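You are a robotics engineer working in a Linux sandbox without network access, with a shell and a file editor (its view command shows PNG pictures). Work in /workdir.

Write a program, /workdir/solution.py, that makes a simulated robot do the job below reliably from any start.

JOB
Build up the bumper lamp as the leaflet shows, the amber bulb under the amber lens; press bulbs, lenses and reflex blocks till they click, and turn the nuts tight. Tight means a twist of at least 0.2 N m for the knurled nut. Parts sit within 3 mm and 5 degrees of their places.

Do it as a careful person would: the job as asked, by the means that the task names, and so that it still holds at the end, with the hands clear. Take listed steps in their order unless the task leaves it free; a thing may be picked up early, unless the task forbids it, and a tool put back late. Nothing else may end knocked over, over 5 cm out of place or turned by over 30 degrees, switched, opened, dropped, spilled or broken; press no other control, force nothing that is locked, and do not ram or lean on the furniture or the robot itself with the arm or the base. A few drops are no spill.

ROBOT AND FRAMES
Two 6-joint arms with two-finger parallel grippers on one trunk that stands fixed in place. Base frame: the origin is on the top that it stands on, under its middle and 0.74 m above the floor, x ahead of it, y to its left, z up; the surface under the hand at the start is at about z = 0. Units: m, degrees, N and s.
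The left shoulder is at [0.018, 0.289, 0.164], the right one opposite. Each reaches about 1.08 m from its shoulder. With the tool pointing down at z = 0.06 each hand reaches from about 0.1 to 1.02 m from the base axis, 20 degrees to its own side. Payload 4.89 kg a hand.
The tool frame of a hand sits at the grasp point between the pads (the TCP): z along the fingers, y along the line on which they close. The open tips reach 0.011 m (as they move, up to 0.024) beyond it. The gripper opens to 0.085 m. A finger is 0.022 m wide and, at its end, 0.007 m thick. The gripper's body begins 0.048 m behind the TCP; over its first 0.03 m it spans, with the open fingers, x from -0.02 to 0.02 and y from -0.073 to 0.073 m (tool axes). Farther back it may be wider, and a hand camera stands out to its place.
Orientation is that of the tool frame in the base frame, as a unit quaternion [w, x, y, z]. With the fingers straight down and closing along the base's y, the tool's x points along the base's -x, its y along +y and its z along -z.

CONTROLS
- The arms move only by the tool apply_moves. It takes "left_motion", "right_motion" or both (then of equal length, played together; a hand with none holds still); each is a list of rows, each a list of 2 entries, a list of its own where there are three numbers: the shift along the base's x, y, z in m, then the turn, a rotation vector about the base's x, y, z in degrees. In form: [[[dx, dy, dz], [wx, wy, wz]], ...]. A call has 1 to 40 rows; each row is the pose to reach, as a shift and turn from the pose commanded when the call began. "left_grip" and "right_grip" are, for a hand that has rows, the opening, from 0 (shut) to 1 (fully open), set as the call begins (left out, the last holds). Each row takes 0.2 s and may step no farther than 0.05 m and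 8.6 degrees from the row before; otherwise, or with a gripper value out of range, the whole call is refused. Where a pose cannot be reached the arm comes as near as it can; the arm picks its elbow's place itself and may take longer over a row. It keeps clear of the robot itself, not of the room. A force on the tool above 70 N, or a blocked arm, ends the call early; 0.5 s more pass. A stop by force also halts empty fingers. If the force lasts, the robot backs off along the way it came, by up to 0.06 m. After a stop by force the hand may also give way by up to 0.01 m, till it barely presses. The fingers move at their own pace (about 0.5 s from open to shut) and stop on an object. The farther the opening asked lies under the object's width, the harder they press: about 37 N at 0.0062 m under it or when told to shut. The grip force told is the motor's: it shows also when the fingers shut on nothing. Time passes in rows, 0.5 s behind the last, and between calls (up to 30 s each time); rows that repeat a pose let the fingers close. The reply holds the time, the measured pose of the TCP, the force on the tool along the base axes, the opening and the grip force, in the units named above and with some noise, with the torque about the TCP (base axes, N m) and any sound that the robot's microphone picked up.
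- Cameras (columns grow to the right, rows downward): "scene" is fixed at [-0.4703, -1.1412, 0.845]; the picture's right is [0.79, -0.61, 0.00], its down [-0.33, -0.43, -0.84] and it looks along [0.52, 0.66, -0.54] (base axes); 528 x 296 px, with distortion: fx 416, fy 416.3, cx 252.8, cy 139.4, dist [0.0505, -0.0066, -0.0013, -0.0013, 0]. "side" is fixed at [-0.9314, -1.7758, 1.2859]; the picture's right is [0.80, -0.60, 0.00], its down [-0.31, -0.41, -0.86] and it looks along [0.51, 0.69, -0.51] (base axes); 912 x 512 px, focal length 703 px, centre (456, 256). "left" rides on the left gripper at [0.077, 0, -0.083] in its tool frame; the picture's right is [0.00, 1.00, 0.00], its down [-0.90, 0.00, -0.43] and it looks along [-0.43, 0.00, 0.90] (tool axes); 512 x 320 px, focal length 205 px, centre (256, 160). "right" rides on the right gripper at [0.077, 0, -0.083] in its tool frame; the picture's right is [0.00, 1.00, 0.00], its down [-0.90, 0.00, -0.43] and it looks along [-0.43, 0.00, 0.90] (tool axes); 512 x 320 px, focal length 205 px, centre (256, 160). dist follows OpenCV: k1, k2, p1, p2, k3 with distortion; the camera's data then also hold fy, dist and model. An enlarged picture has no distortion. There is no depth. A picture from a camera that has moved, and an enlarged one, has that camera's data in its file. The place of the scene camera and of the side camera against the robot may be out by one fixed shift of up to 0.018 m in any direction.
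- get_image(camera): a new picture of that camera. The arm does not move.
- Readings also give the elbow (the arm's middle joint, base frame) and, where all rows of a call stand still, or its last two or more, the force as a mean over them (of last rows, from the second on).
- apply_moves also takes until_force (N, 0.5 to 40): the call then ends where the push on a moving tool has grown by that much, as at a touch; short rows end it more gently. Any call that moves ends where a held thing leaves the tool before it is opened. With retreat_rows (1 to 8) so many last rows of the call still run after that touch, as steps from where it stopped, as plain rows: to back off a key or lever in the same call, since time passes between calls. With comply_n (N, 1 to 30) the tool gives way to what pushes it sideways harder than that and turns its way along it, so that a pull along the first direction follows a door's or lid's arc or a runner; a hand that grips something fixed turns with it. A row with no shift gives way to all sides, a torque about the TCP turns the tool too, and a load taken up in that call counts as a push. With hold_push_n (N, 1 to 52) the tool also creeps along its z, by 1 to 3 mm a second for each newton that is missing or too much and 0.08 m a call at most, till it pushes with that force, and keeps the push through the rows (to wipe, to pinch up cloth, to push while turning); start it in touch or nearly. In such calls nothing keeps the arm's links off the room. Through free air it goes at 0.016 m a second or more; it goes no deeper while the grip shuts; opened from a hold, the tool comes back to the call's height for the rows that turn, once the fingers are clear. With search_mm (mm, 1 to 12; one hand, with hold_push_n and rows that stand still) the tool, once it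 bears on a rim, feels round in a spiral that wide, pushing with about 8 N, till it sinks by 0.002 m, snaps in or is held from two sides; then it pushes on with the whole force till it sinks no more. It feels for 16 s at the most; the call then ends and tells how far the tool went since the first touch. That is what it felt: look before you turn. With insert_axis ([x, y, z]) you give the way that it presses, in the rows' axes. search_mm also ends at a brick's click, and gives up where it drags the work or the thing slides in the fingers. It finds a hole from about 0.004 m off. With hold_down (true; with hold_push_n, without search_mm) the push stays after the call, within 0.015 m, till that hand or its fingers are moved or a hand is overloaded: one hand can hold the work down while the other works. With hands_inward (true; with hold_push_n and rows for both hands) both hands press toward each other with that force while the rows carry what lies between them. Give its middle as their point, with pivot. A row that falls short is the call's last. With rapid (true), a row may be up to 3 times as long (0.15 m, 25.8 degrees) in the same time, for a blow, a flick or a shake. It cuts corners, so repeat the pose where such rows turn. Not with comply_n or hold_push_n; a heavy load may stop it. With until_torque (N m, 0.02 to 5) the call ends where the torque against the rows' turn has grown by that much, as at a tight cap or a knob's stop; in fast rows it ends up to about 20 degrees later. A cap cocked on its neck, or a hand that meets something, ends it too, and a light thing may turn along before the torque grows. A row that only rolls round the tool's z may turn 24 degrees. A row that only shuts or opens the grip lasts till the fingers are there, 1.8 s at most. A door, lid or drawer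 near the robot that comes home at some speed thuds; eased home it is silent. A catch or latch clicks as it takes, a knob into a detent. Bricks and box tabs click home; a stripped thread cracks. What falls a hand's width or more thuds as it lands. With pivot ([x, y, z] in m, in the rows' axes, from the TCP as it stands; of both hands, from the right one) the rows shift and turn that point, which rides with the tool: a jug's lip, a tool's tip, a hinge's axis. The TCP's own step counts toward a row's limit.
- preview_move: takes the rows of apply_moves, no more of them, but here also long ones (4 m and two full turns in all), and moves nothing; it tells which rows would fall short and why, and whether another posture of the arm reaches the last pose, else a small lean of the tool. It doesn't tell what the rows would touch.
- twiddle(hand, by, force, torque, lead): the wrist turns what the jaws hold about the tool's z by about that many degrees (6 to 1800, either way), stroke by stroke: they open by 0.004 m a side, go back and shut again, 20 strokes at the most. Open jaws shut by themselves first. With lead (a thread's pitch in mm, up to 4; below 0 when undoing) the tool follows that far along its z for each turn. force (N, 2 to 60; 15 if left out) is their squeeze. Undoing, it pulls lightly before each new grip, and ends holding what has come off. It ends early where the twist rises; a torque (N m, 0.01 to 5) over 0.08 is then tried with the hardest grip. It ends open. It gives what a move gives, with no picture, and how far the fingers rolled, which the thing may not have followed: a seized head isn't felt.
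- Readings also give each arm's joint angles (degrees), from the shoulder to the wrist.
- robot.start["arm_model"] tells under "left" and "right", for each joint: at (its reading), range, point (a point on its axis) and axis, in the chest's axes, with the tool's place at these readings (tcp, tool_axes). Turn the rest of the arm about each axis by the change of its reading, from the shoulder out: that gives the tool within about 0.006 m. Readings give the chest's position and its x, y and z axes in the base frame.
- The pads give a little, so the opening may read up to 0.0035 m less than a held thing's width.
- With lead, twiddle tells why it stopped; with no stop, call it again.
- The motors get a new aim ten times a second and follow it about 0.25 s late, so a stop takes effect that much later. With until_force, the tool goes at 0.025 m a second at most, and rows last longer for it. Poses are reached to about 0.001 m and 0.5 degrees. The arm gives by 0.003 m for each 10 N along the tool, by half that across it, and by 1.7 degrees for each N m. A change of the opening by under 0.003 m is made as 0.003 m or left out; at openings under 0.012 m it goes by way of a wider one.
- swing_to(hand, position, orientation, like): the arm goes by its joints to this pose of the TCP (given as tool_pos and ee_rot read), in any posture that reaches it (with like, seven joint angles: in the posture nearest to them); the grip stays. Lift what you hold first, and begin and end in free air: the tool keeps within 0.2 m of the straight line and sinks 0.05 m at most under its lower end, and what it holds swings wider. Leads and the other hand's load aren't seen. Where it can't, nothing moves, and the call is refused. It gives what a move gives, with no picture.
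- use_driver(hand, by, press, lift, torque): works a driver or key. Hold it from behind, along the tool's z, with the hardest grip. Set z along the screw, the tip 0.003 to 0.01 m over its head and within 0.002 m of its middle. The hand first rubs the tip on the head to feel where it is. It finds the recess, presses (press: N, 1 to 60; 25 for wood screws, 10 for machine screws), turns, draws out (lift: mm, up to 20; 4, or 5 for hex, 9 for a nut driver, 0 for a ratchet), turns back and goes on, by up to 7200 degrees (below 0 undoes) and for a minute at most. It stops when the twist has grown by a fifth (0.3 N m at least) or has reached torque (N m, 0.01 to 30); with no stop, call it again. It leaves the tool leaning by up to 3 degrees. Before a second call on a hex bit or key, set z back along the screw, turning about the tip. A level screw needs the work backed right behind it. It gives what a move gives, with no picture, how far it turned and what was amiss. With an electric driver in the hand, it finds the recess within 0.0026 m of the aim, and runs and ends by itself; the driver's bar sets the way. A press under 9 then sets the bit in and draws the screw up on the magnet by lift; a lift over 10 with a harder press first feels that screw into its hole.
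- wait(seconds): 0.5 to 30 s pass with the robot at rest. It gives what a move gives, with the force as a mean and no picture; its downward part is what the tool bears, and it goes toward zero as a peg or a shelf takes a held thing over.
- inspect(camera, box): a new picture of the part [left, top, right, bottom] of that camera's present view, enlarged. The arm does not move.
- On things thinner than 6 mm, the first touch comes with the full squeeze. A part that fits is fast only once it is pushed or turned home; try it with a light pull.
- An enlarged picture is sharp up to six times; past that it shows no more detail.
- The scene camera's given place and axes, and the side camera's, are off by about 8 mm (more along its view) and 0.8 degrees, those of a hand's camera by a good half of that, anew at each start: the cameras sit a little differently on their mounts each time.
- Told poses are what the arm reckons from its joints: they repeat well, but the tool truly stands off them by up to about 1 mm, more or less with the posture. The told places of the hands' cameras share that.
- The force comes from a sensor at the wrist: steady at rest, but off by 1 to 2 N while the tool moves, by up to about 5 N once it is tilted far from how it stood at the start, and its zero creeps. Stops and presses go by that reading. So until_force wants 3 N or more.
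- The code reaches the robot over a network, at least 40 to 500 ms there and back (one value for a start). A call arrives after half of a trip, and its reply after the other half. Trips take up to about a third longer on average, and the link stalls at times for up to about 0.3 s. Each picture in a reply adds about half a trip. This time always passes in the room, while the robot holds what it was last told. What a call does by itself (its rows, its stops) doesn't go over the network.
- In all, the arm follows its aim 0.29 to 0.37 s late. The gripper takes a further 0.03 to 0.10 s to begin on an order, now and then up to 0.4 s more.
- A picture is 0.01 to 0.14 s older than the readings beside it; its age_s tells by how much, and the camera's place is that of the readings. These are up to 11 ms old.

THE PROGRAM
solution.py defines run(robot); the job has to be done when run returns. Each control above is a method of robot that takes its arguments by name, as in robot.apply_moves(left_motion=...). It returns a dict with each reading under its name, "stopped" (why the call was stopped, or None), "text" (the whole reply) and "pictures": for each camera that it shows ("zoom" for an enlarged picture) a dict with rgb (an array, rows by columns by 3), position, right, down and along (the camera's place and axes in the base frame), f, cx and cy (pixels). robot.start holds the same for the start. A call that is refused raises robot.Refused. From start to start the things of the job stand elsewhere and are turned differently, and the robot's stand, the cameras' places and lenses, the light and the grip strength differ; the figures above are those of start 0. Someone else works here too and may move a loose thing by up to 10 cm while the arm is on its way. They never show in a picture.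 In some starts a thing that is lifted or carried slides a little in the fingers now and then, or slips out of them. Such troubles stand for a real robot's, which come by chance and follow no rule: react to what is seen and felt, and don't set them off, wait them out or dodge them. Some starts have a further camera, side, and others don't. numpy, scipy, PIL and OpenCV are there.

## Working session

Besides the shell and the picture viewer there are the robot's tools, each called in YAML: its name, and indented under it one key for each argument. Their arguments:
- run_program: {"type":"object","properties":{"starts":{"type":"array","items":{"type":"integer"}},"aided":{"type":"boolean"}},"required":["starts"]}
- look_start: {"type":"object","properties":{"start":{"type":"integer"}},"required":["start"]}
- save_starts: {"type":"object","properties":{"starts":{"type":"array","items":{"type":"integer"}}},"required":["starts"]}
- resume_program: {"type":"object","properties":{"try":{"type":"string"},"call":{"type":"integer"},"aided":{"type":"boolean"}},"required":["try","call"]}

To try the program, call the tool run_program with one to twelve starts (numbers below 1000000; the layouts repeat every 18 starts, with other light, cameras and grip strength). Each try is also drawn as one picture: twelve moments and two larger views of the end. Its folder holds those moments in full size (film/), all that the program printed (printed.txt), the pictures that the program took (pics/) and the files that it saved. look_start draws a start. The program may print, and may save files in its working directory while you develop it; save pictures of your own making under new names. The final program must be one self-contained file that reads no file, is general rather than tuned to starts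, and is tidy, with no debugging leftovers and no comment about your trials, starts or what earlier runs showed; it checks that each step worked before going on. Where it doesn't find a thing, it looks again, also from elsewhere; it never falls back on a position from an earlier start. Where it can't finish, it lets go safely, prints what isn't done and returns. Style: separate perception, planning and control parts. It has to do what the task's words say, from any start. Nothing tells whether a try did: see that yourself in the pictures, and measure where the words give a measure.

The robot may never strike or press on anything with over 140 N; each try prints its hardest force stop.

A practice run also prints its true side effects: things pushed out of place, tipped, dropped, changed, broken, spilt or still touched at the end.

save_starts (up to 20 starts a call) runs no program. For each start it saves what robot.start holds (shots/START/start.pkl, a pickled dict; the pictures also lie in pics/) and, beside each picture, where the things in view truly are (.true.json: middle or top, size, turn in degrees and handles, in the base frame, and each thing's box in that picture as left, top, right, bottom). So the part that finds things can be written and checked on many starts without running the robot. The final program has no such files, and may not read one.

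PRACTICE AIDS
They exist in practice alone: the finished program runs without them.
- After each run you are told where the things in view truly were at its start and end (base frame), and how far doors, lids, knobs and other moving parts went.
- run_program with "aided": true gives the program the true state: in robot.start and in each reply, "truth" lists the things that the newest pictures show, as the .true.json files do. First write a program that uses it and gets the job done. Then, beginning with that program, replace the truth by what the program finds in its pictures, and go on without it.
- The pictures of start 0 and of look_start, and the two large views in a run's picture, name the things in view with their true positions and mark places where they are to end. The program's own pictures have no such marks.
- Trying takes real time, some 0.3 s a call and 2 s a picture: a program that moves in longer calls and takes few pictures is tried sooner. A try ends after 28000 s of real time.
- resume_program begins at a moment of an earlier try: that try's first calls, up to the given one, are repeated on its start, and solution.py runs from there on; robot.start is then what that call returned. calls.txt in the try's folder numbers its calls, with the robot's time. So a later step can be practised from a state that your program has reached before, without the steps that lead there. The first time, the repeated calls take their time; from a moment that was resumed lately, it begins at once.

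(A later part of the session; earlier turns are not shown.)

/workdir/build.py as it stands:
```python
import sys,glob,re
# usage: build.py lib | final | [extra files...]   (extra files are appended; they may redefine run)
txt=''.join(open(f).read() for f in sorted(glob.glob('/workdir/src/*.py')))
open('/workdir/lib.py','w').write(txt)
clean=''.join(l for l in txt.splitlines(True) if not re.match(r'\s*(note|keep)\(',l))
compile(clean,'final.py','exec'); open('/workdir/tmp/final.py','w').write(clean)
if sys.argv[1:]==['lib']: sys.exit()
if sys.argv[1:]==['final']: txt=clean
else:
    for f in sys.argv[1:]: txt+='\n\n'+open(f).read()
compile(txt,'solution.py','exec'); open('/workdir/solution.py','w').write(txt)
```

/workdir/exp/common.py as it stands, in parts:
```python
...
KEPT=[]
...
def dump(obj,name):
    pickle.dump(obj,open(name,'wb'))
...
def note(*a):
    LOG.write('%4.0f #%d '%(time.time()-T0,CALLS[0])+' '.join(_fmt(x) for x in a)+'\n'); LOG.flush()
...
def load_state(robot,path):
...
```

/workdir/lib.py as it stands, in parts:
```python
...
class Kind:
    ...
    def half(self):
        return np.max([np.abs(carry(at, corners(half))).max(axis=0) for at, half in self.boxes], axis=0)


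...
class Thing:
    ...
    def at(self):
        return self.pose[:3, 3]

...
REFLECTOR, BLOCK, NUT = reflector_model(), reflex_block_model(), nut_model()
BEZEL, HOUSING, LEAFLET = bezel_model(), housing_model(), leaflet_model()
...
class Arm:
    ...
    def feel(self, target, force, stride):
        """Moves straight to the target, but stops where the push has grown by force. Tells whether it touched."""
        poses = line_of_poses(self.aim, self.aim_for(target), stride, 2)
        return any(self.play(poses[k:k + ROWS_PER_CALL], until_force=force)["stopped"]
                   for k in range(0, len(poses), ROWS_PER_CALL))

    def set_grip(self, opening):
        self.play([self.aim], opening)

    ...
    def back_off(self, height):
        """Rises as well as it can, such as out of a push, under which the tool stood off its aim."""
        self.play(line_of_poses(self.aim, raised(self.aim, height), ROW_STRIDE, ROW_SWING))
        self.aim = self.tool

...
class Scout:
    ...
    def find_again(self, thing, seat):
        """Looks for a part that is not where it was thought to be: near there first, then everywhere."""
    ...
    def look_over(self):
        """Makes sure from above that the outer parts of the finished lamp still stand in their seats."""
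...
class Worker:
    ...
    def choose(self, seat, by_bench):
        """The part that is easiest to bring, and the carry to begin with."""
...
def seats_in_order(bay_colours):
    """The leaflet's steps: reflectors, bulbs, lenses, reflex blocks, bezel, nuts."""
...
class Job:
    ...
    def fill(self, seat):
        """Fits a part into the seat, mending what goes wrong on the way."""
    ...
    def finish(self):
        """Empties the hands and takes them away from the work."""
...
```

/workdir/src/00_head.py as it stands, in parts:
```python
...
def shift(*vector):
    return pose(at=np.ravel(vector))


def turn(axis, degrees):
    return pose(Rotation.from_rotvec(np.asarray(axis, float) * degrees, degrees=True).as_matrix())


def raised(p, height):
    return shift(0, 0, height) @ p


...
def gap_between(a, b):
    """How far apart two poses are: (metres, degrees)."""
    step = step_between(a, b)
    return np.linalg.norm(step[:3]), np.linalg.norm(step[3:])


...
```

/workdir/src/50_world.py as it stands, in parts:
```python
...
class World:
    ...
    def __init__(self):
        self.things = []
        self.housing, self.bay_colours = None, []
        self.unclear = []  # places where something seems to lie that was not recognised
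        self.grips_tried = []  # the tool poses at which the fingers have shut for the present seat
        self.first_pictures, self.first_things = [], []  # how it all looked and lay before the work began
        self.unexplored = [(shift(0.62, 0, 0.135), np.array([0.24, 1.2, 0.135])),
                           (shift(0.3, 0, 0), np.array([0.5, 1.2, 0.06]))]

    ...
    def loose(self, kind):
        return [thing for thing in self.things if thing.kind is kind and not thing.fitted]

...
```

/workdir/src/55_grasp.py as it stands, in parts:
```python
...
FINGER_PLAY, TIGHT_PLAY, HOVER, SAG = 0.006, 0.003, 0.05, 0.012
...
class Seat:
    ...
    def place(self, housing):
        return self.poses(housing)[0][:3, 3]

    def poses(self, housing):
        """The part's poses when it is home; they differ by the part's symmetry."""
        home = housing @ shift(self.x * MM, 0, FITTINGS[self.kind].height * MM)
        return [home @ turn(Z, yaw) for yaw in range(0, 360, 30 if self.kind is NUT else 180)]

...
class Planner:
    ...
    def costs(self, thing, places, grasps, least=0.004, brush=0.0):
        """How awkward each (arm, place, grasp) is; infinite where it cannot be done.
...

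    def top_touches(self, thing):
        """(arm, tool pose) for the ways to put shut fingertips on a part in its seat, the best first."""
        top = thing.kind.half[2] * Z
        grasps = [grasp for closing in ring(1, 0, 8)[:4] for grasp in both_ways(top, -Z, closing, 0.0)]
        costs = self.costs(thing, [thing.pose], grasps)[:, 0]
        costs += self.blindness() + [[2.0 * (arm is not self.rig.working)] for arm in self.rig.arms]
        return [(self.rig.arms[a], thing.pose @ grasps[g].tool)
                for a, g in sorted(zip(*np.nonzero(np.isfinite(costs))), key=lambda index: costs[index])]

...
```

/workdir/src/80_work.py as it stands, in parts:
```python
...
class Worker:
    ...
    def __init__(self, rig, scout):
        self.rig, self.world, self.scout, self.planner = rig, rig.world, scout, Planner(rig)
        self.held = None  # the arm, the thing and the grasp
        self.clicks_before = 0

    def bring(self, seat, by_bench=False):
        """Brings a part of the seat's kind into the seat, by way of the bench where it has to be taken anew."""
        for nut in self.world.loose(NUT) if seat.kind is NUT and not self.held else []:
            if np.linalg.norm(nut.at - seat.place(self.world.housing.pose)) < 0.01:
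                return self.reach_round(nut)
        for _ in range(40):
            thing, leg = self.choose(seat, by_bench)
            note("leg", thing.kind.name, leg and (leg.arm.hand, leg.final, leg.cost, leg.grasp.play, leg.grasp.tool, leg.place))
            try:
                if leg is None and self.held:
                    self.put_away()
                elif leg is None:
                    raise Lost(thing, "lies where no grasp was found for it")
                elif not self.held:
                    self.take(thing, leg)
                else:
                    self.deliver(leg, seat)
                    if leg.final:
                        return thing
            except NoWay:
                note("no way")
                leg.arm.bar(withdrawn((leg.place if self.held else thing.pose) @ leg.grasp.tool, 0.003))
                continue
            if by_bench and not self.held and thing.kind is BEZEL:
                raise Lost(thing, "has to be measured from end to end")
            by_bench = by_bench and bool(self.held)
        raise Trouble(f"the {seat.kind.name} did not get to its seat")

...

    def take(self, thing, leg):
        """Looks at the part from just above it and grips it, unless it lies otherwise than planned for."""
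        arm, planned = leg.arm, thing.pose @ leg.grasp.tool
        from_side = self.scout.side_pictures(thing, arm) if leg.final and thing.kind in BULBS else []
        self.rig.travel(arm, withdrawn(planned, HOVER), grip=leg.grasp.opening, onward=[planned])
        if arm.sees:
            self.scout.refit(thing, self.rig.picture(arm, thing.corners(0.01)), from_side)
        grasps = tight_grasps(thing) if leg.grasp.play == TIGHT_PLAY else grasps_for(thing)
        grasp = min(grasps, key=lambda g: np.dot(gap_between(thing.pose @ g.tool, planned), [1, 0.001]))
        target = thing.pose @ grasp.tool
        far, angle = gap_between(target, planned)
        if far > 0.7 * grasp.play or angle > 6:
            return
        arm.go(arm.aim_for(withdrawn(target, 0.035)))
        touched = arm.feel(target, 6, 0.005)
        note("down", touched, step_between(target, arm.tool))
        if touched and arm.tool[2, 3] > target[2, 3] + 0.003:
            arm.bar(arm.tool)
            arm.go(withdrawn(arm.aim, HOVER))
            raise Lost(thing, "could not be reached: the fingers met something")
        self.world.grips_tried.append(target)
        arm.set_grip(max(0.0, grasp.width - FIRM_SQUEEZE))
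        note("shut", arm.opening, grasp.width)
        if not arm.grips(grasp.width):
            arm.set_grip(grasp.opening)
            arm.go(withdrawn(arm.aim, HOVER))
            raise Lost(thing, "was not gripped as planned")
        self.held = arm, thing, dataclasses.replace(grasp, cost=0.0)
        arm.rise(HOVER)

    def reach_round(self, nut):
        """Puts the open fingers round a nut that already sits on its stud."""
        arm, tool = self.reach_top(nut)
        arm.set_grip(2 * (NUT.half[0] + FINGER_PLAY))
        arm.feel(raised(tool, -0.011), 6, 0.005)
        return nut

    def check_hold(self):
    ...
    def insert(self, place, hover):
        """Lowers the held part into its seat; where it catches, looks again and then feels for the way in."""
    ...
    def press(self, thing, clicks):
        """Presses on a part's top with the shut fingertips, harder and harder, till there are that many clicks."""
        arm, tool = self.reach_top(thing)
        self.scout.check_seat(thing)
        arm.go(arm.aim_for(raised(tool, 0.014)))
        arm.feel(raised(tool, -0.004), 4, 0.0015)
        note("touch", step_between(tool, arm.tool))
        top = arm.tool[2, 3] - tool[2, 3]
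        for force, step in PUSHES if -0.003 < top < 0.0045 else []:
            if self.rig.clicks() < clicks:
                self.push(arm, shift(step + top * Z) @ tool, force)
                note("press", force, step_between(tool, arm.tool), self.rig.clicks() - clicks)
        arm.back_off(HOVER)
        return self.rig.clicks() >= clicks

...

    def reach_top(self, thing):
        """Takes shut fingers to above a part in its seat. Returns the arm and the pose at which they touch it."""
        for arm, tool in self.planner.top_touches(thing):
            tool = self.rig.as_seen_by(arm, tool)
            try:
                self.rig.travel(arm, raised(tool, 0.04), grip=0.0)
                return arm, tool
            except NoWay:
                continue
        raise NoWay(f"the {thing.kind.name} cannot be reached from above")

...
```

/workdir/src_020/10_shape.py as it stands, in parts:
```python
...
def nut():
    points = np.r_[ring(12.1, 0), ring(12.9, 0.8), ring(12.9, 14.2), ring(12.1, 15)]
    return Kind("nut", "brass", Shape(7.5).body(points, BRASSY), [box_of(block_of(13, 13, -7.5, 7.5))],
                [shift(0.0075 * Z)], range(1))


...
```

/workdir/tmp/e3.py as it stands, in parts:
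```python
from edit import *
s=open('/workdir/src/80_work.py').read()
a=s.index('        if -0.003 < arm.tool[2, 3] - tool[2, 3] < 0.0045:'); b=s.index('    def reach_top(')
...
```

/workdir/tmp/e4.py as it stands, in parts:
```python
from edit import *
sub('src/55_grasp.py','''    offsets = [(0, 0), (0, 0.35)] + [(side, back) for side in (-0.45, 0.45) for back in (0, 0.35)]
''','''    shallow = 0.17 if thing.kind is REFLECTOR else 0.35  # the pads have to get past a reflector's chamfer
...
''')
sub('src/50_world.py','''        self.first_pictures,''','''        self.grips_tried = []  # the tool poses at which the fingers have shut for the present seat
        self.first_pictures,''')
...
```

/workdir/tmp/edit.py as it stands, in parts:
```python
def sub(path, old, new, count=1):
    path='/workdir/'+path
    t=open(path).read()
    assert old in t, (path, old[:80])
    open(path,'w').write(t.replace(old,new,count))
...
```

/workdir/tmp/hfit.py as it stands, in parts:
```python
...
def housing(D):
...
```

```bash
cd /workdir && ls runs | tail -22; grep -n "=====" runs/062_start838/log.txt | tail -3; awk '/===== bezel/{f=1} f' runs/062_start838/log.txt | head -40 | cut -c1-220
```

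```text
058_start822
058_start823
058_start824
060_start816
061_start830
061_start831
061_start832
061_start833
061_start834
061_start835
061_start836
061_start837
062_start838
062_start839
062_start840
062_start841
062_start842
062_start843
062_start844
062_start845
062_start846
062_start847
269:1701 #424 ===== reflex block -109
285:1751 #453 ===== reflex block 109
319:1832 #503 ===== bezel 0
1832 #503 ===== bezel 0
1832 #503 leg bezel (right True 3.795 0.006 [-35.0 0.0 16.5 0.0 180.0 0.0] [249.4 -150.7 36.1 0.1 0.1 90.0])
1837 #506 refit bezel 0.8181 0.6583 [-0.9 0.7 0.6 0.0 -0.0 0.1]
1839 #508 down False [0.0 -0.4 -0.1 -0.0 0.2 0.4]
1840 #509 shut 0.058 0.058
1841 #510 leg bezel (right True 0.2383 0.006 [-35.0 0.0 16.5 0.0 180.0 0.0] [249.4 -150.7 36.1 0.1 0.1 90.0])
1843 #511 DROP bezel 6 7 [250.4 -149.4 145.8 -0.1 -0.1 90.2]
1844 #512 TROUBLE let go on purpose
1846 #514 TROUBLE the bezel slipped out of the fingers
2073 #521 fallen bezel (0.7572 0.7147 [250.9 -147.7 40.9 7.9 8.4 89.9])
2110 #542 ADD bezel [250.9 -147.7 40.9 7.9 8.4 89.9] [-0.004882 0.1795 0.9838] None
2110 #542 leg bezel (right True 3.418 0.006 [35.0 0.0 16.5 180.0 0.0 0.0] [249.4 -150.7 36.1 -0.1 0.1 -90.0])
2119 #545 refit bezel 0.8432 0.4333 [-0.9 -3.0 -0.1 -0.4 -0.0 -0.0]
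2121 #547 down False [0.5 0.1 0.1 -0.1 -0.0 -0.3]
2123 #548 shut 0.0556 0.058
2125 #549 leg bezel (right True 0.2383 0.006 [35.0 0.0 16.5 180.0 0.0 0.0] [249.4 -150.7 36.1 -0.1 0.1 -90.0])
2130 #553 TROUBLE the bezel slipped out of the fingers
2312 #560 fallen bezel (0.7889 0.719 [250.7 -148.1 41.6 -8.9 9.5 -89.6])
2348 #581 ADD bezel [250.7 -148.1 41.6 -8.9 9.5 -89.6] [-0.006219 -0.203 0.9792] None
2349 #581 leg bezel (right True 3.794 0.006 [35.0 0.0 16.5 180.0 0.0 0.0] [249.4 -150.7 36.1 -0.1 0.1 -90.0])
2356 #585 refit bezel 0.7714 0.3708 [-1.2 0.4 0.2 0.1 -0.0 0.0]
2358 #587 down False [-0.4 0.8 0.5 -0.0 0.1 -0.2]
2359 #588 shut 0.0559 0.058
2360 #589 leg bezel (right True 0.2383 0.006 [35.0 0.0 16.5 180.0 0.0 0.0] [249.4 -150.7 36.1 -0.1 0.1 -90.0])
2362 #592 TROUBLE the bezel slipped out of the fingers
2519 #599 fallen bezel (0.776 0.7119 [250.8 -148.3 41.0 -7.7 7.2 -89.6])
2549 #620 ADD bezel [250.8 -148.3 41.0 -7.7 7.2 -89.6] [0.005099 -0.1652 0.9863] None
2549 #620 leg bezel (right True 4.121 0.006 [-35.0 0.0 16.5 0.0 180.0 0.0] [249.4 -150.7 36.1 0.1 0.1 90.0])
2556 #623 refit bezel 0.8214 0.4333 [-1.1 -2.4 -0.0 -0.3 -0.0 -0.1]
2558 #625 down False [-0.3 0.6 -0.2 -0.2 0.2 0.0]
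2559 #626 shut 0.0549 0.058
2560 #627 TROUBLE the right hand lost what it held
2562 #629 TROUBLE the bezel slipped out of the fingers
2702 #636 fallen bezel (0.775 0.7173 [250.8 -148.2 42.6 -8.5 8.5 -89.7])
2740 #657 ADD bezel [250.8 -148.2 42.6 -8.5 8.5 -89.7] [-0.0004905 -0.1877 0.9822] None
2740 #657 leg bezel (right True 4.246 0.006 [35.0 0.0 16.5 180.0 0.0 0.0] [249.4 -150.7 36.1 -0.1 0.1 -90.0])
2748 #661 refit bezel 0.7831 0.3708 [-1.1 0.1 0.1 0.0 -0.0 0.0]
2750 #663 down False [0.2 0.2 0.1 0.1 0.4 -0.1]
2752 #664 shut 0.0556 0.058
2753 #665 leg bezel (right True 0.2383 0.006 [35.0 0.0 16.5 180.0 0.0 0.0] [249.4 -150.7 36.1 -0.1 0.1 -90.0])
```

```bash
cd /workdir && grep -n "def on_top" -A14 src/*.py | cut -d- -f3- ; grep -n "def fallen_bezel" -A26 src/30_find.py; grep -n "def settled_fit" -A22 src/*.py | cut -d- -f3-; grep -n "barred" src/45_space.py
```

```text
src/30_find.py:110:def on_top(points, things, margin=0.0):
    """The points let down on to the bench, or on to the low things that lie there."""
    heights = np.zeros(points.shape[:-1])
    for box in (box for thing in things if thing.kind is not LEAFLET for box in thing.boxes()):
        over = box_distance(points * [1, 1, 0] + box[0][2, 3] * Z, box) < margin
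        heights = np.maximum(heights, over * (box[0][2, 3] + np.abs(box[0][2, :3]) @ box[1]))
    return points * [1, 1, 0] + heights[..., None] * Z


def camera_fix(pictures, housing):
    """How a camera truly sits on its mount, and the housing's pose, from pictures of the housing."""
    def expected(picture, guess):
        return picture.pose @ inverse(picture.told @ from_step(guess[:6])) @ nudge(housing, guess[6:])

    def misses(guess):
341:def fallen_bezel(pictures, last, known):
342-    """Fits the bezel round the pose in which it was last had. It may lie askew on the things there."""
343-    heights = on_top(MAP_POINTS, known)[..., 2].astype(np.float32)
344-    frame = rectangle(0.166, 0.026, -BEZEL.half[2])
345-    underside = np.linspace(frame, np.roll(frame, 1, axis=0), 16, endpoint=False).reshape(-1, 3)
346-    heading, grid = np.degrees(np.arctan2(last[1, 0], last[0, 0])), level_grid(0.11, 0.007)
347-    poses = [shift(*last[:2, 3], 0) @ turn(Z, heading + yaw) @ turn(Y, pitch) @ turn(X, roll)
348-             for yaw in range(-42, 43, 3) for pitch in range(-24, 25, 3) for roll in (0, -20, 20, -45, 45)]
349-    shifts = []
350-    for at in poses:
351-        points = carry(at, underside)[:, None] + grid
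352-        below = look_up(heights, (points - MAP_POINTS[0, 0])[..., 1::-1] / MAP_CELL)
353-        shifts.append(grid + (below - points[..., 2]).max(axis=0)[:, None] * Z)
354-    masks = [picture.open_pixels() for picture in pictures]
355-    starts = scan_edges(BEZEL.shape, poses, np.array(shifts), pictures, masks, 30, 50)
356-    fits = [fit_edges(BEZEL.shape, at, pictures, [0.006] * 3 + [12, 3, 3], 8 * MM, known, at[:3, :3], MM)
357-            for at in starts]
358-    return best_fit([Fit(last)] + [fit for fit in fits if min(clearances(Thing(BEZEL, fit.pose), known)) > -0.004])
359-
360-
361-def held_fit(kind, expected, picture):
362-    """Fits a part between the pads. It may have slid or turned there, but the farther, the clearer the proof asked."""
363-    shape, axes, mask, roll = kind.shape.in_any_light(), picture.tool[:3, :3], picture.open_pixels(level=None), 0.0
364-    if kind in BULBS and abs(axes[:, 1] @ expected[:3, 2]) < 0.5:
365-        across = unit(np.cross(axes[:, 1], expected[:3, 2]))
366-        axes, roll = np.c_[across, axes[:, 1], np.cross(across, axes[:, 1])], 4.0
367-    level = kind is BEZEL  # it is always carried level, and so slides only downwards
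src/30_find.py:229:def settled_fit(kind, start, pictures, others):
    """Fits a part at rest. It is taken to lie flat, unless it has something to lean on and clearly does so."""
    def free_fit(at):
        return fit_edges(shape_at(kind, at[:3, 3]), at, pictures, [0.0015, 0.0015, 0.0015, 8, 8, 5], 3 * MM, others)

    if kind is BEZEL:
        freedom = [0.002, 0.002, 0.001, 0.5, 1, 3]
        return best_fit([fit_edges(shape, start, pictures, freedom, 3 * MM, others, start[:3, :3])
                         for shape in (kind.shape, MIRRORING_BEZEL)])
    flat = flat_fit(kind, start, pictures, others)
    was_flat = lies_flat(Thing(kind, start))
    if was_flat and (flat.merit > 0.9 or clearances(Thing(kind, flat.pose), others)[1] > 0.003):
        return flat
    free = free_fit(flat.pose if was_flat else start)
    if kind in BULBS:
        free = free_fit(rolled_right(free.pose, pictures, others))
    if clearances(Thing(kind, free.pose), others)[0] < -0.002 or lies_flat(Thing(kind, free.pose)):
        return best_fit([flat, flat_fit(kind, free.pose, pictures, others)])
    return free if free.merit > flat.merit + (0.08 if was_flat else -0.03) else flat


@dataclass
class Find:
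9:    def __init__(self, chain, other_chain, other_joints, boxes, barred):
10:        self.chain, self.boxes, self.barred = chain, list(boxes), barred
50:        for posture in self.barred:
```

```bash
cd /workdir && awk '/#344 =====/{f=1} f' runs/062_start840/log.txt | head -60 | cut -c1-200; ls runs/062_start840 runs/062_start838; sed -n 510,518p runs/062_start838/calls.txt
```

```text
2894 #344 ===== clear bulb -64
2894 #344 leg clear bulb (right True 4.01 0.006 [15.4 3.9 23.8 163.4 20.5 -59.5] [249.4 -14.4 50.6 -0.1 0.2 -90.0])
2910 #350 refit clear bulb 0.9624 1 [0.7 1.2 0.3 5.1 -179.8 0.0]
2912 #350 joint 0.9101 1 [0.0 -0.2 0.0 5.6 -179.9 -0.2]
2915 #352 down False [0.7 0.4 0.2 -0.0 -0.1 0.2]
2916 #353 shut 0.0192 0.02
2917 #354 leg clear bulb (right True 1.31 0.006 [15.4 4.0 23.8 163.3 20.7 -59.5] [249.4 -14.4 50.6 -0.1 0.2 -90.0])
2924 #356 DROP clear bulb 24 25 [255.7 -7.3 89.8 -2.6 2.0 -94.0]
2925 #357 TROUBLE let go on purpose
2926 #359 TROUBLE the clear bulb slipped out of the fingers
2933 #362 spot [0.128 -0.056 0.012] (clear bulb 0.8847 1 [125.8 -56.0 10.0 93.1 41.1 82.3])
2933 #362 cross 1 (clear bulb 0.8847 1 [125.8 -56.0 10.0 93.1 41.1 82.3])
2933 #362 ADD clear bulb [125.8 -56.0 10.0 93.1 41.1 82.3] [0.5029 0.8644 -0.0002609] None
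2933 #362 leg clear bulb (right True 4.5 0.006 [9.1 15.6 19.7 121.2 69.7 -63.1] [249.4 -14.4 53.6 -0.1 0.2 -90.0])
2942 #367 refit clear bulb 0.9716 1 [-0.5 0.1 0.1 -14.9 3.3 -0.9]
2946 #367 joint 0.9517 1 [0.2 -0.1 0.6 18.8 2.2 -0.6]
2953 #367 leg clear bulb (right False 13.79 0.006 [9.9 15.4 7.5 44.6 -81.8 44.6] [260.0 -240.0 10.0 75.0 96.9 122.1])
2963 #370 refit clear bulb 0.7206 1 [-0.1 0.1 -0.4 -3.0 -5.9 0.2]
2963 #370 leg clear bulb (right True 4.226 0.006 [9.3 15.4 19.7 122.0 68.8 -63.5] [249.4 -14.4 52.1 -0.1 0.2 -90.0])
2972 #376 refit clear bulb 0.9663 1 [-0.1 -0.1 -0.2 -16.1 3.6 -0.6]
2974 #376 joint 0.9513 1 [0.2 -0.1 0.6 19.4 2.0 -0.6]
2981 #376 leg clear bulb (right False 13.79 0.006 [10.0 15.3 7.5 44.3 -81.9 44.3] [260.0 -240.0 10.0 75.5 96.8 122.3])
2989 #379 refit clear bulb 0.72 1 [0.2 -0.1 -0.4 -3.1 -5.8 0.3]
2989 #379 leg clear bulb (right True 4.157 0.006 [9.4 15.4 19.7 122.2 68.5 -63.6] [249.4 -14.4 52.1 -0.1 0.2 -90.0])
2997 #385 refit clear bulb 0.9707 1 [-0.3 0.0 -0.1 -16.7 3.7 -0.5]
2998 #385 joint 0.9537 1 [0.2 -0.1 0.6 19.2 2.1 -0.7]
3003 #385 leg clear bulb (right False 13.77 0.006 [9.9 15.4 7.5 44.8 -81.7 44.8] [260.0 -240.0 10.0 74.8 97.0 122.0])
3011 #388 refit clear bulb 0.7148 1 [0.2 0.3 -0.4 -2.5 -5.9 0.2]
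3011 #388 leg clear bulb (right True 4.145 0.006 [9.4 15.4 19.7 122.2 68.5 -63.6] [249.4 -14.4 52.1 -0.1 0.2 -90.0])
3019 #394 refit clear bulb 0.9708 1 [-0.2 -0.1 -0.1 158.5 -36.1 -0.2]
3021 #394 joint 0.9455 1 [0.1 -0.1 0.5 19.5 1.9 -0.6]
3025 #394 leg clear bulb (right False 13.76 0.006 [-9.9 -15.4 7.5 -92.5 -50.7 -92.5] [260.0 -240.0 10.0 -71.3 55.1 -8.0])
3032 #397 refit clear bulb 0.7214 1 [0.2 -0.0 -0.4 -2.4 -5.9 0.3]
3032 #397 leg clear bulb (right True 4.119 0.006 [-9.4 -15.4 19.7 -62.7 112.1 32.6] [249.4 -14.4 52.1 0.2 0.1 90.0])
3040 #401 refit clear bulb 0.9669 1 [-0.5 0.0 -0.2 -16.8 3.8 -0.5]
3042 #401 joint 0.9485 1 [0.2 0.0 0.6 19.3 2.2 -0.6]
3048 #401 leg clear bulb (right False 13.79 0.006 [-9.9 -15.4 7.5 -92.6 -50.6 -92.6] [260.0 -240.0 10.0 -71.3 55.1 -7.8])
3055 #404 refit clear bulb 0.7143 1 [0.4 -0.1 -0.4 -3.1 -5.9 0.3]
3055 #404 leg clear bulb (right True 4.266 0.006 [-9.3 -15.5 19.7 -63.2 111.8 32.9] [249.4 -14.4 52.1 0.2 0.1 90.0])
3061 #408 refit clear bulb 0.9577 1 [-0.6 0.1 -0.1 -16.1 3.6 -0.7]
3063 #408 joint 0.9479 1 [0.3 -0.1 0.5 20.9 1.9 -0.7]
3068 #408 leg clear bulb (right False 13.81 0.006 [-10.4 -15.1 7.5 -93.8 -49.4 -93.8] [260.0 -240.0 10.0 -70.4 56.2 -6.5])
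3074 #411 refit clear bulb 0.7249 1 [0.0 -0.0 -0.4 -3.6 -5.9 0.4]
3075 #411 leg clear bulb (right True 3.889 0.006 [-9.6 -15.3 19.7 -62.0 112.4 32.3] [249.4 -14.4 50.6 0.2 0.1 90.0])
3081 #415 refit clear bulb 0.9706 1 [-0.4 -0.1 -0.2 -16.8 3.7 -0.7]
3084 #415 joint 0.9582 1 [0.3 0.1 0.6 18.8 2.1 -0.6]
3090 #415 leg clear bulb (right False 13.77 0.006 [-10.0 -15.4 7.5 -92.8 -50.4 -92.8] [260.0 -240.0 10.0 -71.1 55.3 -7.7])
3098 #418 refit clear bulb 0.72 1 [0.2 0.1 -0.4 -2.8 -5.7 0.3]
3098 #418 leg clear bulb (right True 4.127 0.006 [-9.4 -15.4 19.7 -62.7 112.0 32.6] [249.4 -14.4 52.1 0.2 0.1 90.0])
3105 #422 refit clear bulb 0.9576 1 [-0.1 0.1 -0.1 -16.9 3.8 -0.6]
3106 #422 joint 0.9455 1 [0.1 -0.1 0.5 19.5 1.9 -0.6]
3110 #422 leg clear bulb (right False 13.79 0.006 [-9.9 -15.4 7.5 -92.7 -50.5 -92.7] [260.0 -240.0 10.0 -71.2 55.2 -7.8])
3117 #425 refit clear bulb 0.7166 1 [-0.0 -0.1 -0.3 -2.5 -5.9 0.3]
3117 #425 leg clear bulb (right True 4.089 0.006 [-9.5 -15.3 19.7 -62.5 112.1 32.6] [249.4 -14.4 52.1 0.2 0.1 90.0])
3125 #429 refit clear bulb 0.9621 1 [-0.2 0.1 -0.1 -17.2 3.9 -0.6]
3127 #429 joint 0.9447 1 [0.2 -0.1 0.5 19.7 2.0 -0.7]
3130 #429 leg clear bulb (right False 13.78 0.006 [-9.9 -15.4 7.5 -92.6 -50.5 -92.6] [260.0 -240.0 10.0 -71.2 55.2 -7.8])
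3138 #432 refit clear bulb 0.7255 1 [0.1 0.1 -0.4 -2.4 -6.0 0.3]
3138 #432 leg clear bulb (right True 4.057 0.006 [-9.5 -15.3 19.7 -62.5 112.1 32.5] [249.4 -14.4 50.6 0.2 0.1 90.0])
3145 #436 refit clear bulb 0.953 1 [-0.3 -0.0 -0.1 -16.6 3.7 -0.5]
runs/062_start838:
calls.txt
film.png
log.txt
printed.txt
replies.txt
solution.py
state_109.pkl
state_153.pkl
state_185.pkl
state_212.pkl
state_239.pkl
state_276.pkl
state_316.pkl
state_379.pkl
state_424.pkl
state_453.pkl
state_503.pkl
state_79.pkl

runs/062_start840:
calls.txt
film.png
log.txt
printed.txt
replies.txt
solution.py
state_286.pkl
state_313.pkl
state_344.pkl
state_80.pkl
510 1224.8 s apply_moves
511 1226.9 s apply_moves
512 1228.5 s apply_moves
513 1229.5 s apply_moves
514 1230.6 s apply_moves
515 1233.8 s apply_moves
516 1233.9 s get_image
517 1237.5 s apply_moves
518 1237.6 s get_image
```

```bash
cd /workdir && cat > tmp/e63.py <<'EOF'
import sys; sys.path.insert(0,'/workdir/tmp')
from edit import *
W='src/80_work.py'
sub(W,'''        for nut in self.world.loose(NUT) if seat.kind is NUT and not self.held else []:
            if np.linalg.norm(nut.at - seat.place(self.world.housing.pose)) < 0.01:
                return self.reach_round(nut)
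        for _ in range(40):
''','''        home = seat.poses(self.world.housing.pose)[0]
        for thing in [] if self.held else self.world.loose(seat.kind):
            if gap_between(thing.pose, home)[0] < 0.01:
                if thing.kind is NUT:
                    return self.reach_round(thing)
                if thing.kind is BEZEL and self.is_right_down(thing, home):
                    return thing
        for count in range(40):
''')
sub(W,'''                    self.take(thing, leg)
''','''                    self.take(thing, leg, np.clip(count / 4, 1, 2))
''')
sub(W,'''    def take(self, thing, leg):
        """Looks at the part from just above it and grips it, unless it lies otherwise than planned for."""
''','''    def take(self, thing, leg, leeway):
        """Looks at the part from just above it and grips it, if it lies as planned for, with that much leeway."""
''')
sub(W,'''        if far > 0.7 * grasp.play or angle > 6:
            return
''','''        if max(far / (0.7 * grasp.play), angle / 6) > leeway:
            return
        self.world.grips_tried.append(target)
''')
sub(W,'''        self.world.grips_tried.append(target)
        arm.set_grip(max''','''        arm.set_grip(max''')
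sub(W,'''        arm, tool = self.reach_top(nut)
        arm.set_grip(2 * (NUT.half[0] + FINGER_PLAY))
        arm.feel(raised(tool, -0.011), 6, 0.005)
        return nut
''','''        arm, tool = self.reach_top(nut, nut.pose)
        arm.set_grip(2 * (NUT.half[0] + FINGER_PLAY))
        arm.feel(raised(tool, -0.011), 6, 0.005)
        return nut

    def is_right_down(self, bezel, home):
        """Tells by a light touch on either end whether the bezel already lies right down in its seat."""
        for end in (-0.165, 0.165):
            arm, tool = self.reach_top(bezel, home @ shift(end * X))
            arm.feel(raised(tool, -0.004), 4, 0.0015)
            top = arm.tool[2, 3] - tool[2, 3]
            note("bezel end", top)
            arm.back_off(HOVER)
            if abs(top) > 0.002:
                return False
        return True
''')
sub(W,'''            self.held = None
            arm.set_grip(grasp.opening)
            arm.back_off(HOVER)
''','''            self.held, thing.pose = None, raised(thing.pose, -thing.at[2])
            arm.set_grip(grasp.opening)
            arm.back_off(HOVER)
''')
sub(W,'''        arm, tool = self.reach_top(thing)
        self.scout''','''        arm, tool = self.reach_top(thing, thing.pose)
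        self.scout''')
sub(W,'''    def reach_top(self, thing):
        """Takes shut fingers to above a part in its seat. Returns the arm and the pose at which they touch it."""
        for arm, tool in self.planner.top_touches(thing):
''','''    def reach_top(self, thing, at):
        """Takes shut fingers to above a place on a seated part. Returns the arm and the pose at which they touch."""
        for arm, tool in self.planner.top_touches(thing, at):
''')
sub(W,'''self.planner.top_touches(thing):
                self.press''','''self.planner.top_touches(thing, thing.pose):
                self.press''')
G='src/55_grasp.py'
sub(G,'''    def top_touches(self, thing):
        """(arm, tool pose) for the ways to put shut fingertips on a part in its seat, the best first."""
''','''    def top_touches(self, thing, at):
        """(arm, tool pose) for the ways to put shut fingertips on a seated part over a place, the best first."""
''')
sub(G,'''        costs = self.costs(thing, [thing.pose], grasps)[:, 0]
''','''        costs = self.costs(thing, [at], grasps)[:, 0]
''')
sub(G,'''(self.rig.arms[a], thing.pose @ grasps[g].tool)''','''(self.rig.arms[a], at @ grasps[g].tool)''')
sub('src/50_world.py','# the tool poses at which the fingers have shut for the present seat','# the tool poses at which a grip has been tried for the present seat')
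EOF
python3 tmp/e63.py && grep -n "reach_top\|top_touches" src/*.py exp/*.py | cut -c1-150; python3 build.py lib; python3 tmp/lint.py | grep -v "undefined .* top"; grep -h "touch" runs/062_start847/log.txt | head -12
cat > exp/r838.py <<'EOF'
def run(robot):
    try:
        rig=load_state(robot,'/workdir/runs/062_start838/state_503.pkl'); w=rig.world
        for a in rig.arms: a.aim=a.tool; a.sees=True
        rig.working=rig.arms[1]
        job=Job(rig); seats=seats_in_order(w.bay_colours)
        b=w.loose(BEZEL)[0]; b.pose=shift(0.2504,-0.1494,0)@turn(Z,90.2)
        job.scout.find_again(b,seats[-3])
        for seat in seats[-3:]: job.fill(seat)
        job.scout.look_over(); job.finish()
    finally: dump(KEPT,'kept.pkl')
EOF
python3 build.py exp/common.py exp/r838.py
```

```text
src/55_grasp.py:232:    def top_touches(self, thing, at):
src/80_work.py:99:        arm, tool = self.reach_top(nut, nut.pose)
src/80_work.py:107:            arm, tool = self.reach_top(bezel, home @ shift(end * X))
src/80_work.py:264:        arm, tool = self.reach_top(thing, thing.pose)
src/80_work.py:289:    def reach_top(self, thing, at):
src/80_work.py:291:        for arm, tool in self.planner.top_touches(thing, at):
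src/80_work.py:304:            if self.rig.clicks() < len(pressed) and self.planner.top_touches(thing, thing.pose):
2694 lines
1503 #246 touch [-0.1 -0.5 0.3 0.1 0.1 0.2]
1569 #282 touch [0.3 -0.6 0.4 -0.1 -0.0 0.1]
1679 #341 touch [-0.2 -0.0 0.7 0.1 -0.2 0.2]
1769 #385 touch [0.2 0.6 0.9 0.0 0.0 0.3]
1906 #445 touch [0.1 -0.2 0.4 0.1 -0.0 0.1]
2304 #560 touch [0.2 0.7 0.8 0.3 -0.3 0.3]
2393 #615 touch [-0.2 0.1 0.7 0.0 0.2 0.1]
2658 #721 touch [0.2 -0.0 0.4 0.2 -0.0 -0.0]
```

resume_program:
  try: "062_start838"
  call: 514

```text
start 838: the program ran to its end; ended at 1923 s after 103 calls; force stops 0; side effects: none; picture: runs/063_start838/film.png
truly, at the start (base frame, m): chrome reflector middle [0.173, 0.36, 0.01], turned 83.0 degrees; chrome reflector middle [0.418, 0.077, 0.01], turned -37.0 degrees; chrome reflector middle [0.205, 0.104, 0.01], turned 152.0 degrees; lamp bezel middle [0.428, -0.165, 0.012], turned -94.0 degrees; amber bulb middle [0.061, 0.163, 0.01], turned 178.0 degrees; clear bulb middle [0.142, 0.012, 0.01], turned 48.0 degrees; clear bulb middle [0.398, 0.225, 0.01], turned 142.0 degrees; amber lamp lens middle [0.28, -0.418, 0.022], turned -107.0 degrees; red lamp lens middle [0.104, -0.216, 0.022], turned 110.0 degrees; white lamp lens middle [0.4, -0.528, 0.022], turned 34.0 degrees; red reflex block middle [0.155, -0.534, 0.013], turned -90.0 degrees; red reflex block middle [0.288, -0.545, 0.013], turned 0.0 degrees; knurled nut middle [0.516, -0.469, 0.008], turned 31.0 degrees; knurled nut middle [0.224, -0.602, 0.008], turned -97.0 degrees; leaflet middle [0.604, -0.055, 0.133], turned -91.0 degrees; bezel rest middle [0.385, -0.155, 0.006], turned -93.0 degrees
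truly, at the end (base frame, m): chrome reflector middle [0.25, -0.086, 0.034], turned -90.0 degrees; chrome reflector middle [0.25, -0.15, 0.034], turned -90.0 degrees; chrome reflector middle [0.251, -0.214, 0.034], turned -90.0 degrees; lamp bezel middle [0.25, -0.149, 0.036], turned -90.0 degrees; amber bulb middle [0.25, -0.086, 0.049], turned 90.0 degrees; clear bulb middle [0.25, -0.214, 0.049], turned 90.0 degrees; clear bulb middle [0.25, -0.15, 0.049], turned 90.0 degrees; amber lamp lens middle [0.25, -0.086, 0.051], turned -90.0 degrees; red lamp lens middle [0.25, -0.15, 0.051], turned 90.0 degrees; white lamp lens middle [0.25, -0.214, 0.051], turned 90.0 degrees; red reflex block middle [0.25, -0.041, 0.037], turned -90.0 degrees; red reflex block middle [0.25, -0.259, 0.037], turned -90.0 degrees; knurled nut middle [0.25, -0.3, 0.05], turned -94.0 degrees; knurled nut middle [0.25, 0.0, 0.049], turned -167.0 degrees
```

```bash
cd /workdir && head -30 runs/063_start838/log.txt | cut -c1-200
cat > exp/r840.py <<'EOF'
def run(robot):
    try:
        rig=load_state(robot,'/workdir/runs/062_start840/state_344.pkl'); w=rig.world
        for a in rig.arms: a.aim=a.tool; a.sees=True
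        rig.working=rig.arms[1]
        job=Job(rig); seats=seats_in_order(w.bay_colours)
        note([ (t.kind.name,t.pose) for t in w.loose(CLEAR_BULB)])
        b,leg=job.worker.choose(seats[3],False); b.pose=shift(0.2557,-0.0073,0)
        job.scout.find_again(b,seats[3])
        for seat in seats[3:5]: job.fill(seat)
        job.finish()
    finally: dump(KEPT,'kept.pkl')
EOF
python3 build.py exp/common.py exp/r840.py
```

```text
 722 #510 fallen bezel (0.7835 0.7147 [250.8 -148.2 41.9 8.0 8.2 89.9])
 761 #531 ADD bezel [250.8 -148.2 41.9 8.0 8.2 89.9] [-0.002002 0.18 0.9837] None
 761 #531 ===== bezel 0
 771 #533 bezel end 0.0001543
 778 #536 bezel end -9.406e-05
 779 #538 seated 0.9447 0.1958 [-0.0 0.2 0.2 -0.4 -0.2 0.3]
 779 #538 STATE None
 779 #538 ===== nut -150
 780 #538 leg nut (right True 0.991 0.006 [0.0 0.0 20.0 155.9 90.0 -0.0] [249.3 -300.8 56.4 -0.1 0.1 -120.0])
 791 #541 refit nut 0.8754 1 [0.5 1.5 0.3 -0.0 0.0 1.3]
 793 #543 down False [-0.2 0.2 0.2 -0.3 0.1 -0.1]
 794 #544 shut 0.0252 0.0255
 796 #545 leg nut (right True 0.1903 0.006 [-0.0 -0.0 20.0 155.9 90.0 0.0] [249.3 -300.8 56.4 -0.1 0.1 -120.0])
 805 #548 in hand 0.7579 0.5917 [-1.1 -0.2 -0.5 0.0 0.0 -0.0]
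 811 #551 pushed [-0.5 -0.4 0.1 -0.1 0.2 0.0] [0.5 -0.6 -0.3]
 866 #552 twiddle None 500 [250.2 -300.3 74.8 61.9 -168.9 -0.4]
 924 #554 twiddle None 420 [250.3 -300.2 73.1 -62.5 167.8 0.5]
 977 #556 twiddle None 420 [249.4 -300.2 71.9 -63.0 167.1 -0.4]
1034 #558 twiddle None 420 [249.8 -299.9 69.8 -63.9 167.2 -0.5]
1110 #560 twiddle the twist at the wrist rose to the torque asked for 375 [250.0 -300.2 69.3 -72.8 163.3 0.4]
1111 #561 STATE None
1111 #561 ===== nut 150
1112 #561 leg nut (right True 12.02 0.006 [-0.0 -0.0 20.0 90.0 -155.9 -0.0] [249.5 -0.8 56.4 -0.1 0.0 -150.0])
1113 #562 no way
1113 #562 leg nut (right True 12.02 0.006 [-0.0 -0.0 20.0 155.9 90.0 0.0] [249.5 -0.8 56.4 0.0 0.1 30.0])
1114 #563 no way
1115 #563 leg nut (right True 12.03 0.006 [-0.0 0.0 20.0 46.6 173.9 -0.0] [249.5 -0.8 56.4 -0.0 0.1 -60.0])
1115 #564 no way
1116 #564 leg nut (right True 12.03 0.006 [-0.0 0.0 20.0 180.0 -0.0 0.0] [249.5 -0.8 56.4 0.1 0.1 90.0])
1117 #565 no way
```

resume_program:
  try: "062_start840"
  call: 359

```text
start 840: the program ran to its end; ended at 1627 s after 120 calls; force stops 0; side effects: none; picture: runs/064_start840/film.png
truly, at the start (base frame, m): chrome reflector middle [0.401, 0.346, 0.01], turned 134.0 degrees; chrome reflector middle [0.393, 0.495, 0.01], turned 121.0 degrees; chrome reflector middle [0.229, 0.512, 0.01], turned 92.0 degrees; lamp bezel middle [0.34, -0.012, 0.015], turned 93.0 degrees; amber bulb middle [0.399, 0.221, 0.01], turned -13.0 degrees; clear bulb middle [0.185, 0.351, 0.01], turned -157.0 degrees; clear bulb middle [0.339, 0.233, 0.01], turned -178.0 degrees; amber lamp lens middle [0.425, -0.126, 0.022], turned -94.0 degrees; red lamp lens middle [0.113, 0.089, 0.022], turned 85.0 degrees;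 white lamp lens middle [0.129, -0.157, 0.022], turned 29.0 degrees; red reflex block middle [0.442, 0.076, 0.013], turned -25.0 degrees; red reflex block middle [0.077, -0.254, 0.013], turned -85.0 degrees; knurled nut middle [0.432, -0.281, 0.008], turned 173.0 degrees; knurled nut middle [0.36, -0.299, 0.008], turned 160.0 degrees; leaflet middle [0.587, 0.025, 0.133], turned -89.0 degrees; bulb stand middle [0.315, 0.37, 0.008], turned -90.0 degrees
truly, at the end (base frame, m): chrome reflector middle [0.251, 0.114, 0.034], turned -90.0 degrees; chrome reflector middle [0.25, -0.014, 0.034], turned 90.0 degrees; chrome reflector middle [0.25, 0.05, 0.034], turned -90.0 degrees; lamp bezel middle [0.34, -0.012, 0.015], turned 93.0 degrees; amber bulb middle [0.399, 0.221, 0.01], turned -13.0 degrees; clear bulb middle [0.25, 0.05, 0.049], turned -89.0 degrees; clear bulb middle [0.25, -0.014, 0.049], turned 89.0 degrees; amber lamp lens middle [0.425, -0.126, 0.022], turned -94.0 degrees; red reflex block middle [0.442, 0.076, 0.013], turned -25.0 degrees; red reflex block middle [0.077, -0.254, 0.013], turned -85.0 degrees; knurled nut middle [0.432, -0.281, 0.008], turned 173.0 degrees; knurled nut middle [0.36, -0.299, 0.008], turned 160.0 degrees
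While fitting the clear bulb: the right arm fell short by 0.010 m.
```

```bash
cd /workdir && cut -c1-200 runs/064_start840/log.txt | head -70; sed -n 30,70p runs/063_start838/log.txt | cut -c1-160
```

```text
 750 #344 ((clear bulb [338.2 233.2 10.0 76.4 -57.8 59.7]) (clear bulb [184.6 351.9 10.1 -42.7 -86.4 -62.9]))
 755 #347 spot [0.128 -0.056 0.012] (clear bulb 0.8538 1 [125.7 -56.2 10.0 45.9 78.8 28.0])
 755 #347 cross 1 (clear bulb 0.8538 1 [125.7 -56.2 10.0 45.9 78.8 28.0])
 755 #347 ADD clear bulb [125.7 -56.2 10.0 45.9 78.8 28.0] [-0.6678 0.7444 0.0001893] None
 755 #347 ===== clear bulb -64
 755 #347 leg clear bulb (left True 4.031 0.006 [-12.0 13.4 19.7 51.9 116.2 -27.0] [249.4 -14.4 50.6 -0.1 0.2 -90.0])
 771 #353 refit clear bulb 0.9226 1 [-1.4 -1.3 0.1 52.2 -11.8 -0.7]
 772 #353 joint 0.9283 1 [0.2 0.0 0.6 -154.1 37.1 8.4]
 774 #353 leg clear bulb (right False 13.72 0.006 [-10.0 -15.4 7.5 -92.8 -50.4 -92.8] [260.0 -240.0 10.0 -71.1 55.4 -7.7])
 789 #359 refit clear bulb 0.7749 1 [0.9 1.4 -0.4 -2.4 -5.6 0.3]
 790 #359 leg clear bulb (right True 4.022 0.006 [-9.5 -15.3 19.7 -62.4 112.2 32.5] [249.4 -14.4 50.6 0.2 0.1 90.0])
 796 #363 refit clear bulb 0.9565 1 [0.0 0.2 -0.2 -17.5 3.9 -0.5]
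 796 #363 joint 0.9525 1 [0.1 -0.1 0.5 19.5 2.0 -0.7]
 798 #363 leg clear bulb (right False 13.79 0.006 [-9.8 -15.5 7.5 -92.4 -50.7 -92.4] [260.0 -240.0 10.0 -71.4 55.0 -8.0])
 804 #366 refit clear bulb 0.7534 1 [-0.0 -0.1 -0.3 -2.3 -5.9 0.3]
 804 #366 leg clear bulb (right True 4.114 0.006 [-9.4 -15.4 19.7 -62.7 112.1 32.6] [249.4 -14.4 52.1 0.2 0.1 90.0])
 809 #370 refit clear bulb 0.9421 1 [-0.1 0.1 -0.2 -16.7 3.7 -0.6]
 810 #370 joint 0.9531 1 [0.2 -0.1 0.6 20.5 2.0 -0.7]
 812 #370 leg clear bulb (right False 13.79 0.006 [-10.2 -15.2 7.5 -93.5 -49.7 -93.5] [260.0 -240.0 10.0 -70.6 55.9 -6.8])
 817 #373 refit clear bulb 0.7485 1 [-0.1 -0.4 -0.4 -4.3 -5.8 0.3]
 820 #375 down False [0.1 -0.1 -0.7 0.1 -0.3 -0.2]
 821 #376 shut 0.02 0.02
 823 #377 leg clear bulb (right False 12.32 0.006 [-9.5 -15.7 7.5 -91.5 -51.7 -91.5] [260.0 -240.0 10.0 -72.2 54.0 -9.0])
 836 #380 in hand 0.9141 0.5498 [2.4 -0.5 -0.1 -0.6 -6.0 -0.3]
 842 #383 set down [-0.3 0.1 7.8 0.0 0.2 -0.1] 0.002
 844 #384 TROUBLE the right arm fell short by 0.010 m
 844 #384 leg clear bulb (right False 12.69 0.006 [-8.8 -15.6 5.1 -85.5 -48.6 -94.6] [360.0 -400.0 10.0 44.4 110.2 -117.2])
 853 #387 in hand 0.8759 0.5498 [-0.9 0.2 -0.6 -0.3 -0.0 0.0]
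 858 #390 set down [-0.1 0.4 1.2 -0.1 0.2 0.1] 0.001
 861 #392 leg clear bulb (right True 3.454 0.006 [-8.2 -13.6 23.8 -70.2 124.7 25.5] [249.4 -14.4 50.6 0.2 0.1 90.0])
 871 #397 refit clear bulb 0.8434 1 [-0.6 -0.5 0.3 1.5 6.5 0.3]
 871 #397 joint 0.9372 1 [-0.0 -0.3 0.0 4.4 -6.9 0.1]
 874 #399 down False [0.1 -0.0 0.3 -0.2 -0.2 0.0]
 876 #400 shut 0.02 0.02
 877 #401 leg clear bulb (right True 1.614 0.006 [-8.5 -14.5 22.6 -68.8 120.0 28.5] [249.4 -14.4 50.6 0.2 0.1 90.0])
 886 #404 in hand 0.7918 0.6682 [-1.3 -0.8 -0.7 -0.7 -0.0 -0.9]
 894 #407 pushed [0.7 -0.3 0.5 -0.1 0.3 -0.4] [-0.6 1.9 5.9]
 901 #411 seated 0.7624 1 [-0.0 0.0 1.9 -0.2 0.8 -1.0]
 904 #413 touch [0.5 0.4 1.0 0.0 -0.1 -0.1]
 910 #417 press 25 [1.0 0.7 -0.1 0.0 -0.2 0.1] 0
 911 #418 STATE None
 911 #418 ===== clear bulb 0
 912 #418 leg clear bulb (left False 15.46 0.006 [17.5 4.5 -4.7 6.9 -54.7 13.2] [440.0 320.0 10.0 -67.7 -77.0 -84.7])
 926 #422 refit clear bulb 0.9399 1 [-0.4 -0.6 0.1 -0.2 0.4 -0.3]
 929 #424 down False [0.1 0.2 -0.2 -0.2 0.1 -0.2]
 931 #425 shut 0.0192 0.02
 934 #426 leg clear bulb (left False 13.63 0.006 [17.5 4.3 -4.7 6.7 -54.7 12.9] [440.0 320.0 10.0 -68.2 -76.6 -84.6])
 938 #428 in hand 0.8944 0.6154 [0.1 -0.8 -0.9 -0.2 0.0 -0.3]
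 946 #431 set down [0.5 0.1 1.2 -0.0 0.1 0.0] 0.0015
 948 #433 leg clear bulb (left True 3.585 0.006 [14.3 3.6 25.0 166.5 20.4 -52.5] [249.4 49.6 50.6 -0.1 0.2 -90.0])
 957 #437 refit clear bulb 0.9615 1 [0.6 -0.4 0.3 0.0 -0.3 0.4]
 957 #437 joint 0.9459 1 [0.0 0.1 -0.1 0.5 -0.9 0.1]
 961 #439 down False [-0.2 0.4 0.6 0.1 0.0 0.1]
 963 #440 shut 0.0192 0.02
 965 #441 leg clear bulb (left True 1.059 0.006 [14.3 3.8 25.0 166.1 21.9 -52.4] [249.4 49.6 50.6 -0.1 0.2 -90.0])
 972 #443 in hand 0.6608 0.6308 [-1.4 0.4 2.7 0.4 -0.0 0.6]
 979 #446 pushed [0.8 0.9 6.9 0.2 0.3 -0.0] [3 1.5 0.1]
 981 #447 pushed [0.5 -0.2 6.4 -0.1 0.0 0.0] [2.7 1.3 -0.8]
 984 #449 in hand 0.6342 0.6186 [-0.5 0.1 -1.5 -0.2 -0.0 -0.5]
 991 #452 pushed [0.4 0.2 -0.1 0.0 -0.1 0.0] [2.9 2.5 5.8]
1003 #457 seated 0.7214 1 [0.3 0.2 1.6 -0.2 -1.8 -0.4]
1007 #459 touch [-0.0 -0.0 1.3 -0.3 0.0 0.1]
1012 #460 press 25 [0.4 -0.1 0.1 -0.1 0.0 0.1] 0
1013 #461 STATE None
1117 #565 no way
1117 #565 leg nut (right True 12.03 0.006 [-0.0 0.0 20.0 155.9 -90.0 0.0] [249.5 -0.8 56.4 0.1 0.0 150.0])
1118 #566 no way
1122 #566 leg nut (right False 11.44 0.006 [-0.0 -8.2 22.4 -116.4 -116.4 -20.5] [360.0 -400.0 7.5 0.0 -0.0 -1.2])
1129 #568 refit nut 0.7886 1 [-0.1 -0.4 0.2 0.0 -0.0 1.3]
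1131 #570 down False [-0.0 0.1 0.0 -0.3 0.1 -0.1]
1131 #571 shut 0.0255 0.0255
1136 #572 leg nut (right False 9.853 0.006 [-0.0 -8.2 22.4 -116.4 -116.4 -20.5] [360.0 -400.0 7.5 -0.0 -0.0 0.1])
1141 #574 in hand 0.8344 0.65 [1.0 0.5 -1.3 -0.0 0.0 -0.0]
1147 #577 set down [0.3 0.0 1.9 0.1 0.1 0.0] 0.002
1150 #579 leg nut (right True 0.9653 0.006 [-0.0 0.0 20.0 46.6 173.9 -0.0] [249.5 -0.8 56.4 -0.0 0.1 -60.0])
1153 #581 refit nut 0.8975 1 [0.3 -0.2 0.4 -0.1 0.0 -0.6]
1156 #583 down False [0.0 -0.2 -0.1 -0.2 0.2 -0.4]
1157 #584 shut 0.0252 0.0255
1158 #585 leg nut (right True 0.3308 0.006 [-0.0 0.0 20.0 46.6 173.9 -0.0] [249.5 -0.8 56.4 -0.0 0.1 -60.0])
1164 #587 in hand 0.6967 0.5792 [0.0 0.3 0.3 0.0 -0.0 0.0]
1170 #590 pushed [0.6 -0.5 -1.1 0.0 0.2 0.0] [0.9 -0.3 -0.4]
1230 #591 twiddle None 900 [250.3 0.4 73.1 126.5 127.2 0.0]
1297 #593 twiddle None 900 [250.2 0.0 70.3 126.4 127.8 -1.3]
1347 #595 twiddle the twist at the wrist rose to the torque asked for 338 [250.4 0.2 69.0 89.6 156.0 -0.9]
1348 #596 STATE None
1351 #598 seated 0.8116 0.5417 [0.9 0.5 1.1 -0.3 -0.1 -0.1]
1351 #599 seated 0.9336 1 [0.2 1.3 1.7 0.1 -0.0 -0.1]
1351 #600 seated 0.9489 1 [0.0 -1.1 2.0 -0.2 0.4 0.2]
1352 #601 seated 0.9959 0.8083 [0.1 1.1 2.6 -0.0 0.1 -0.4]
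1352 #602 seated 0.9649 1 [-0.6 0.2 0.2 0.2 1.8 -0.0]
1353 #603 seated 0.9069 0.825 [0.2 0.4 -1.1 0.4 -0.1 0.2]
1353 #604 seated 0.8264 0.575 [0.3 1.2 -1.6 -0.5 0.5 0.1]
1353 #605 seated 0.8872 0.5625 [0.2 0.9 0.1 0.1 -0.2 0.3]
```

```bash
cd /workdir && cp -r src src_065 && python3 build.py final && cp solution.py tmp/solution_065.py && grep -n "note(\|keep(\|truth\|pickle\|open(" solution.py; wc -l solution.py; awk 'length>120' solution.py | wc -l; df -h /workdir | tail -1
```

```text
2693 solution.py
0
/dev/vda        252G  3.0G   79G   4% /
```

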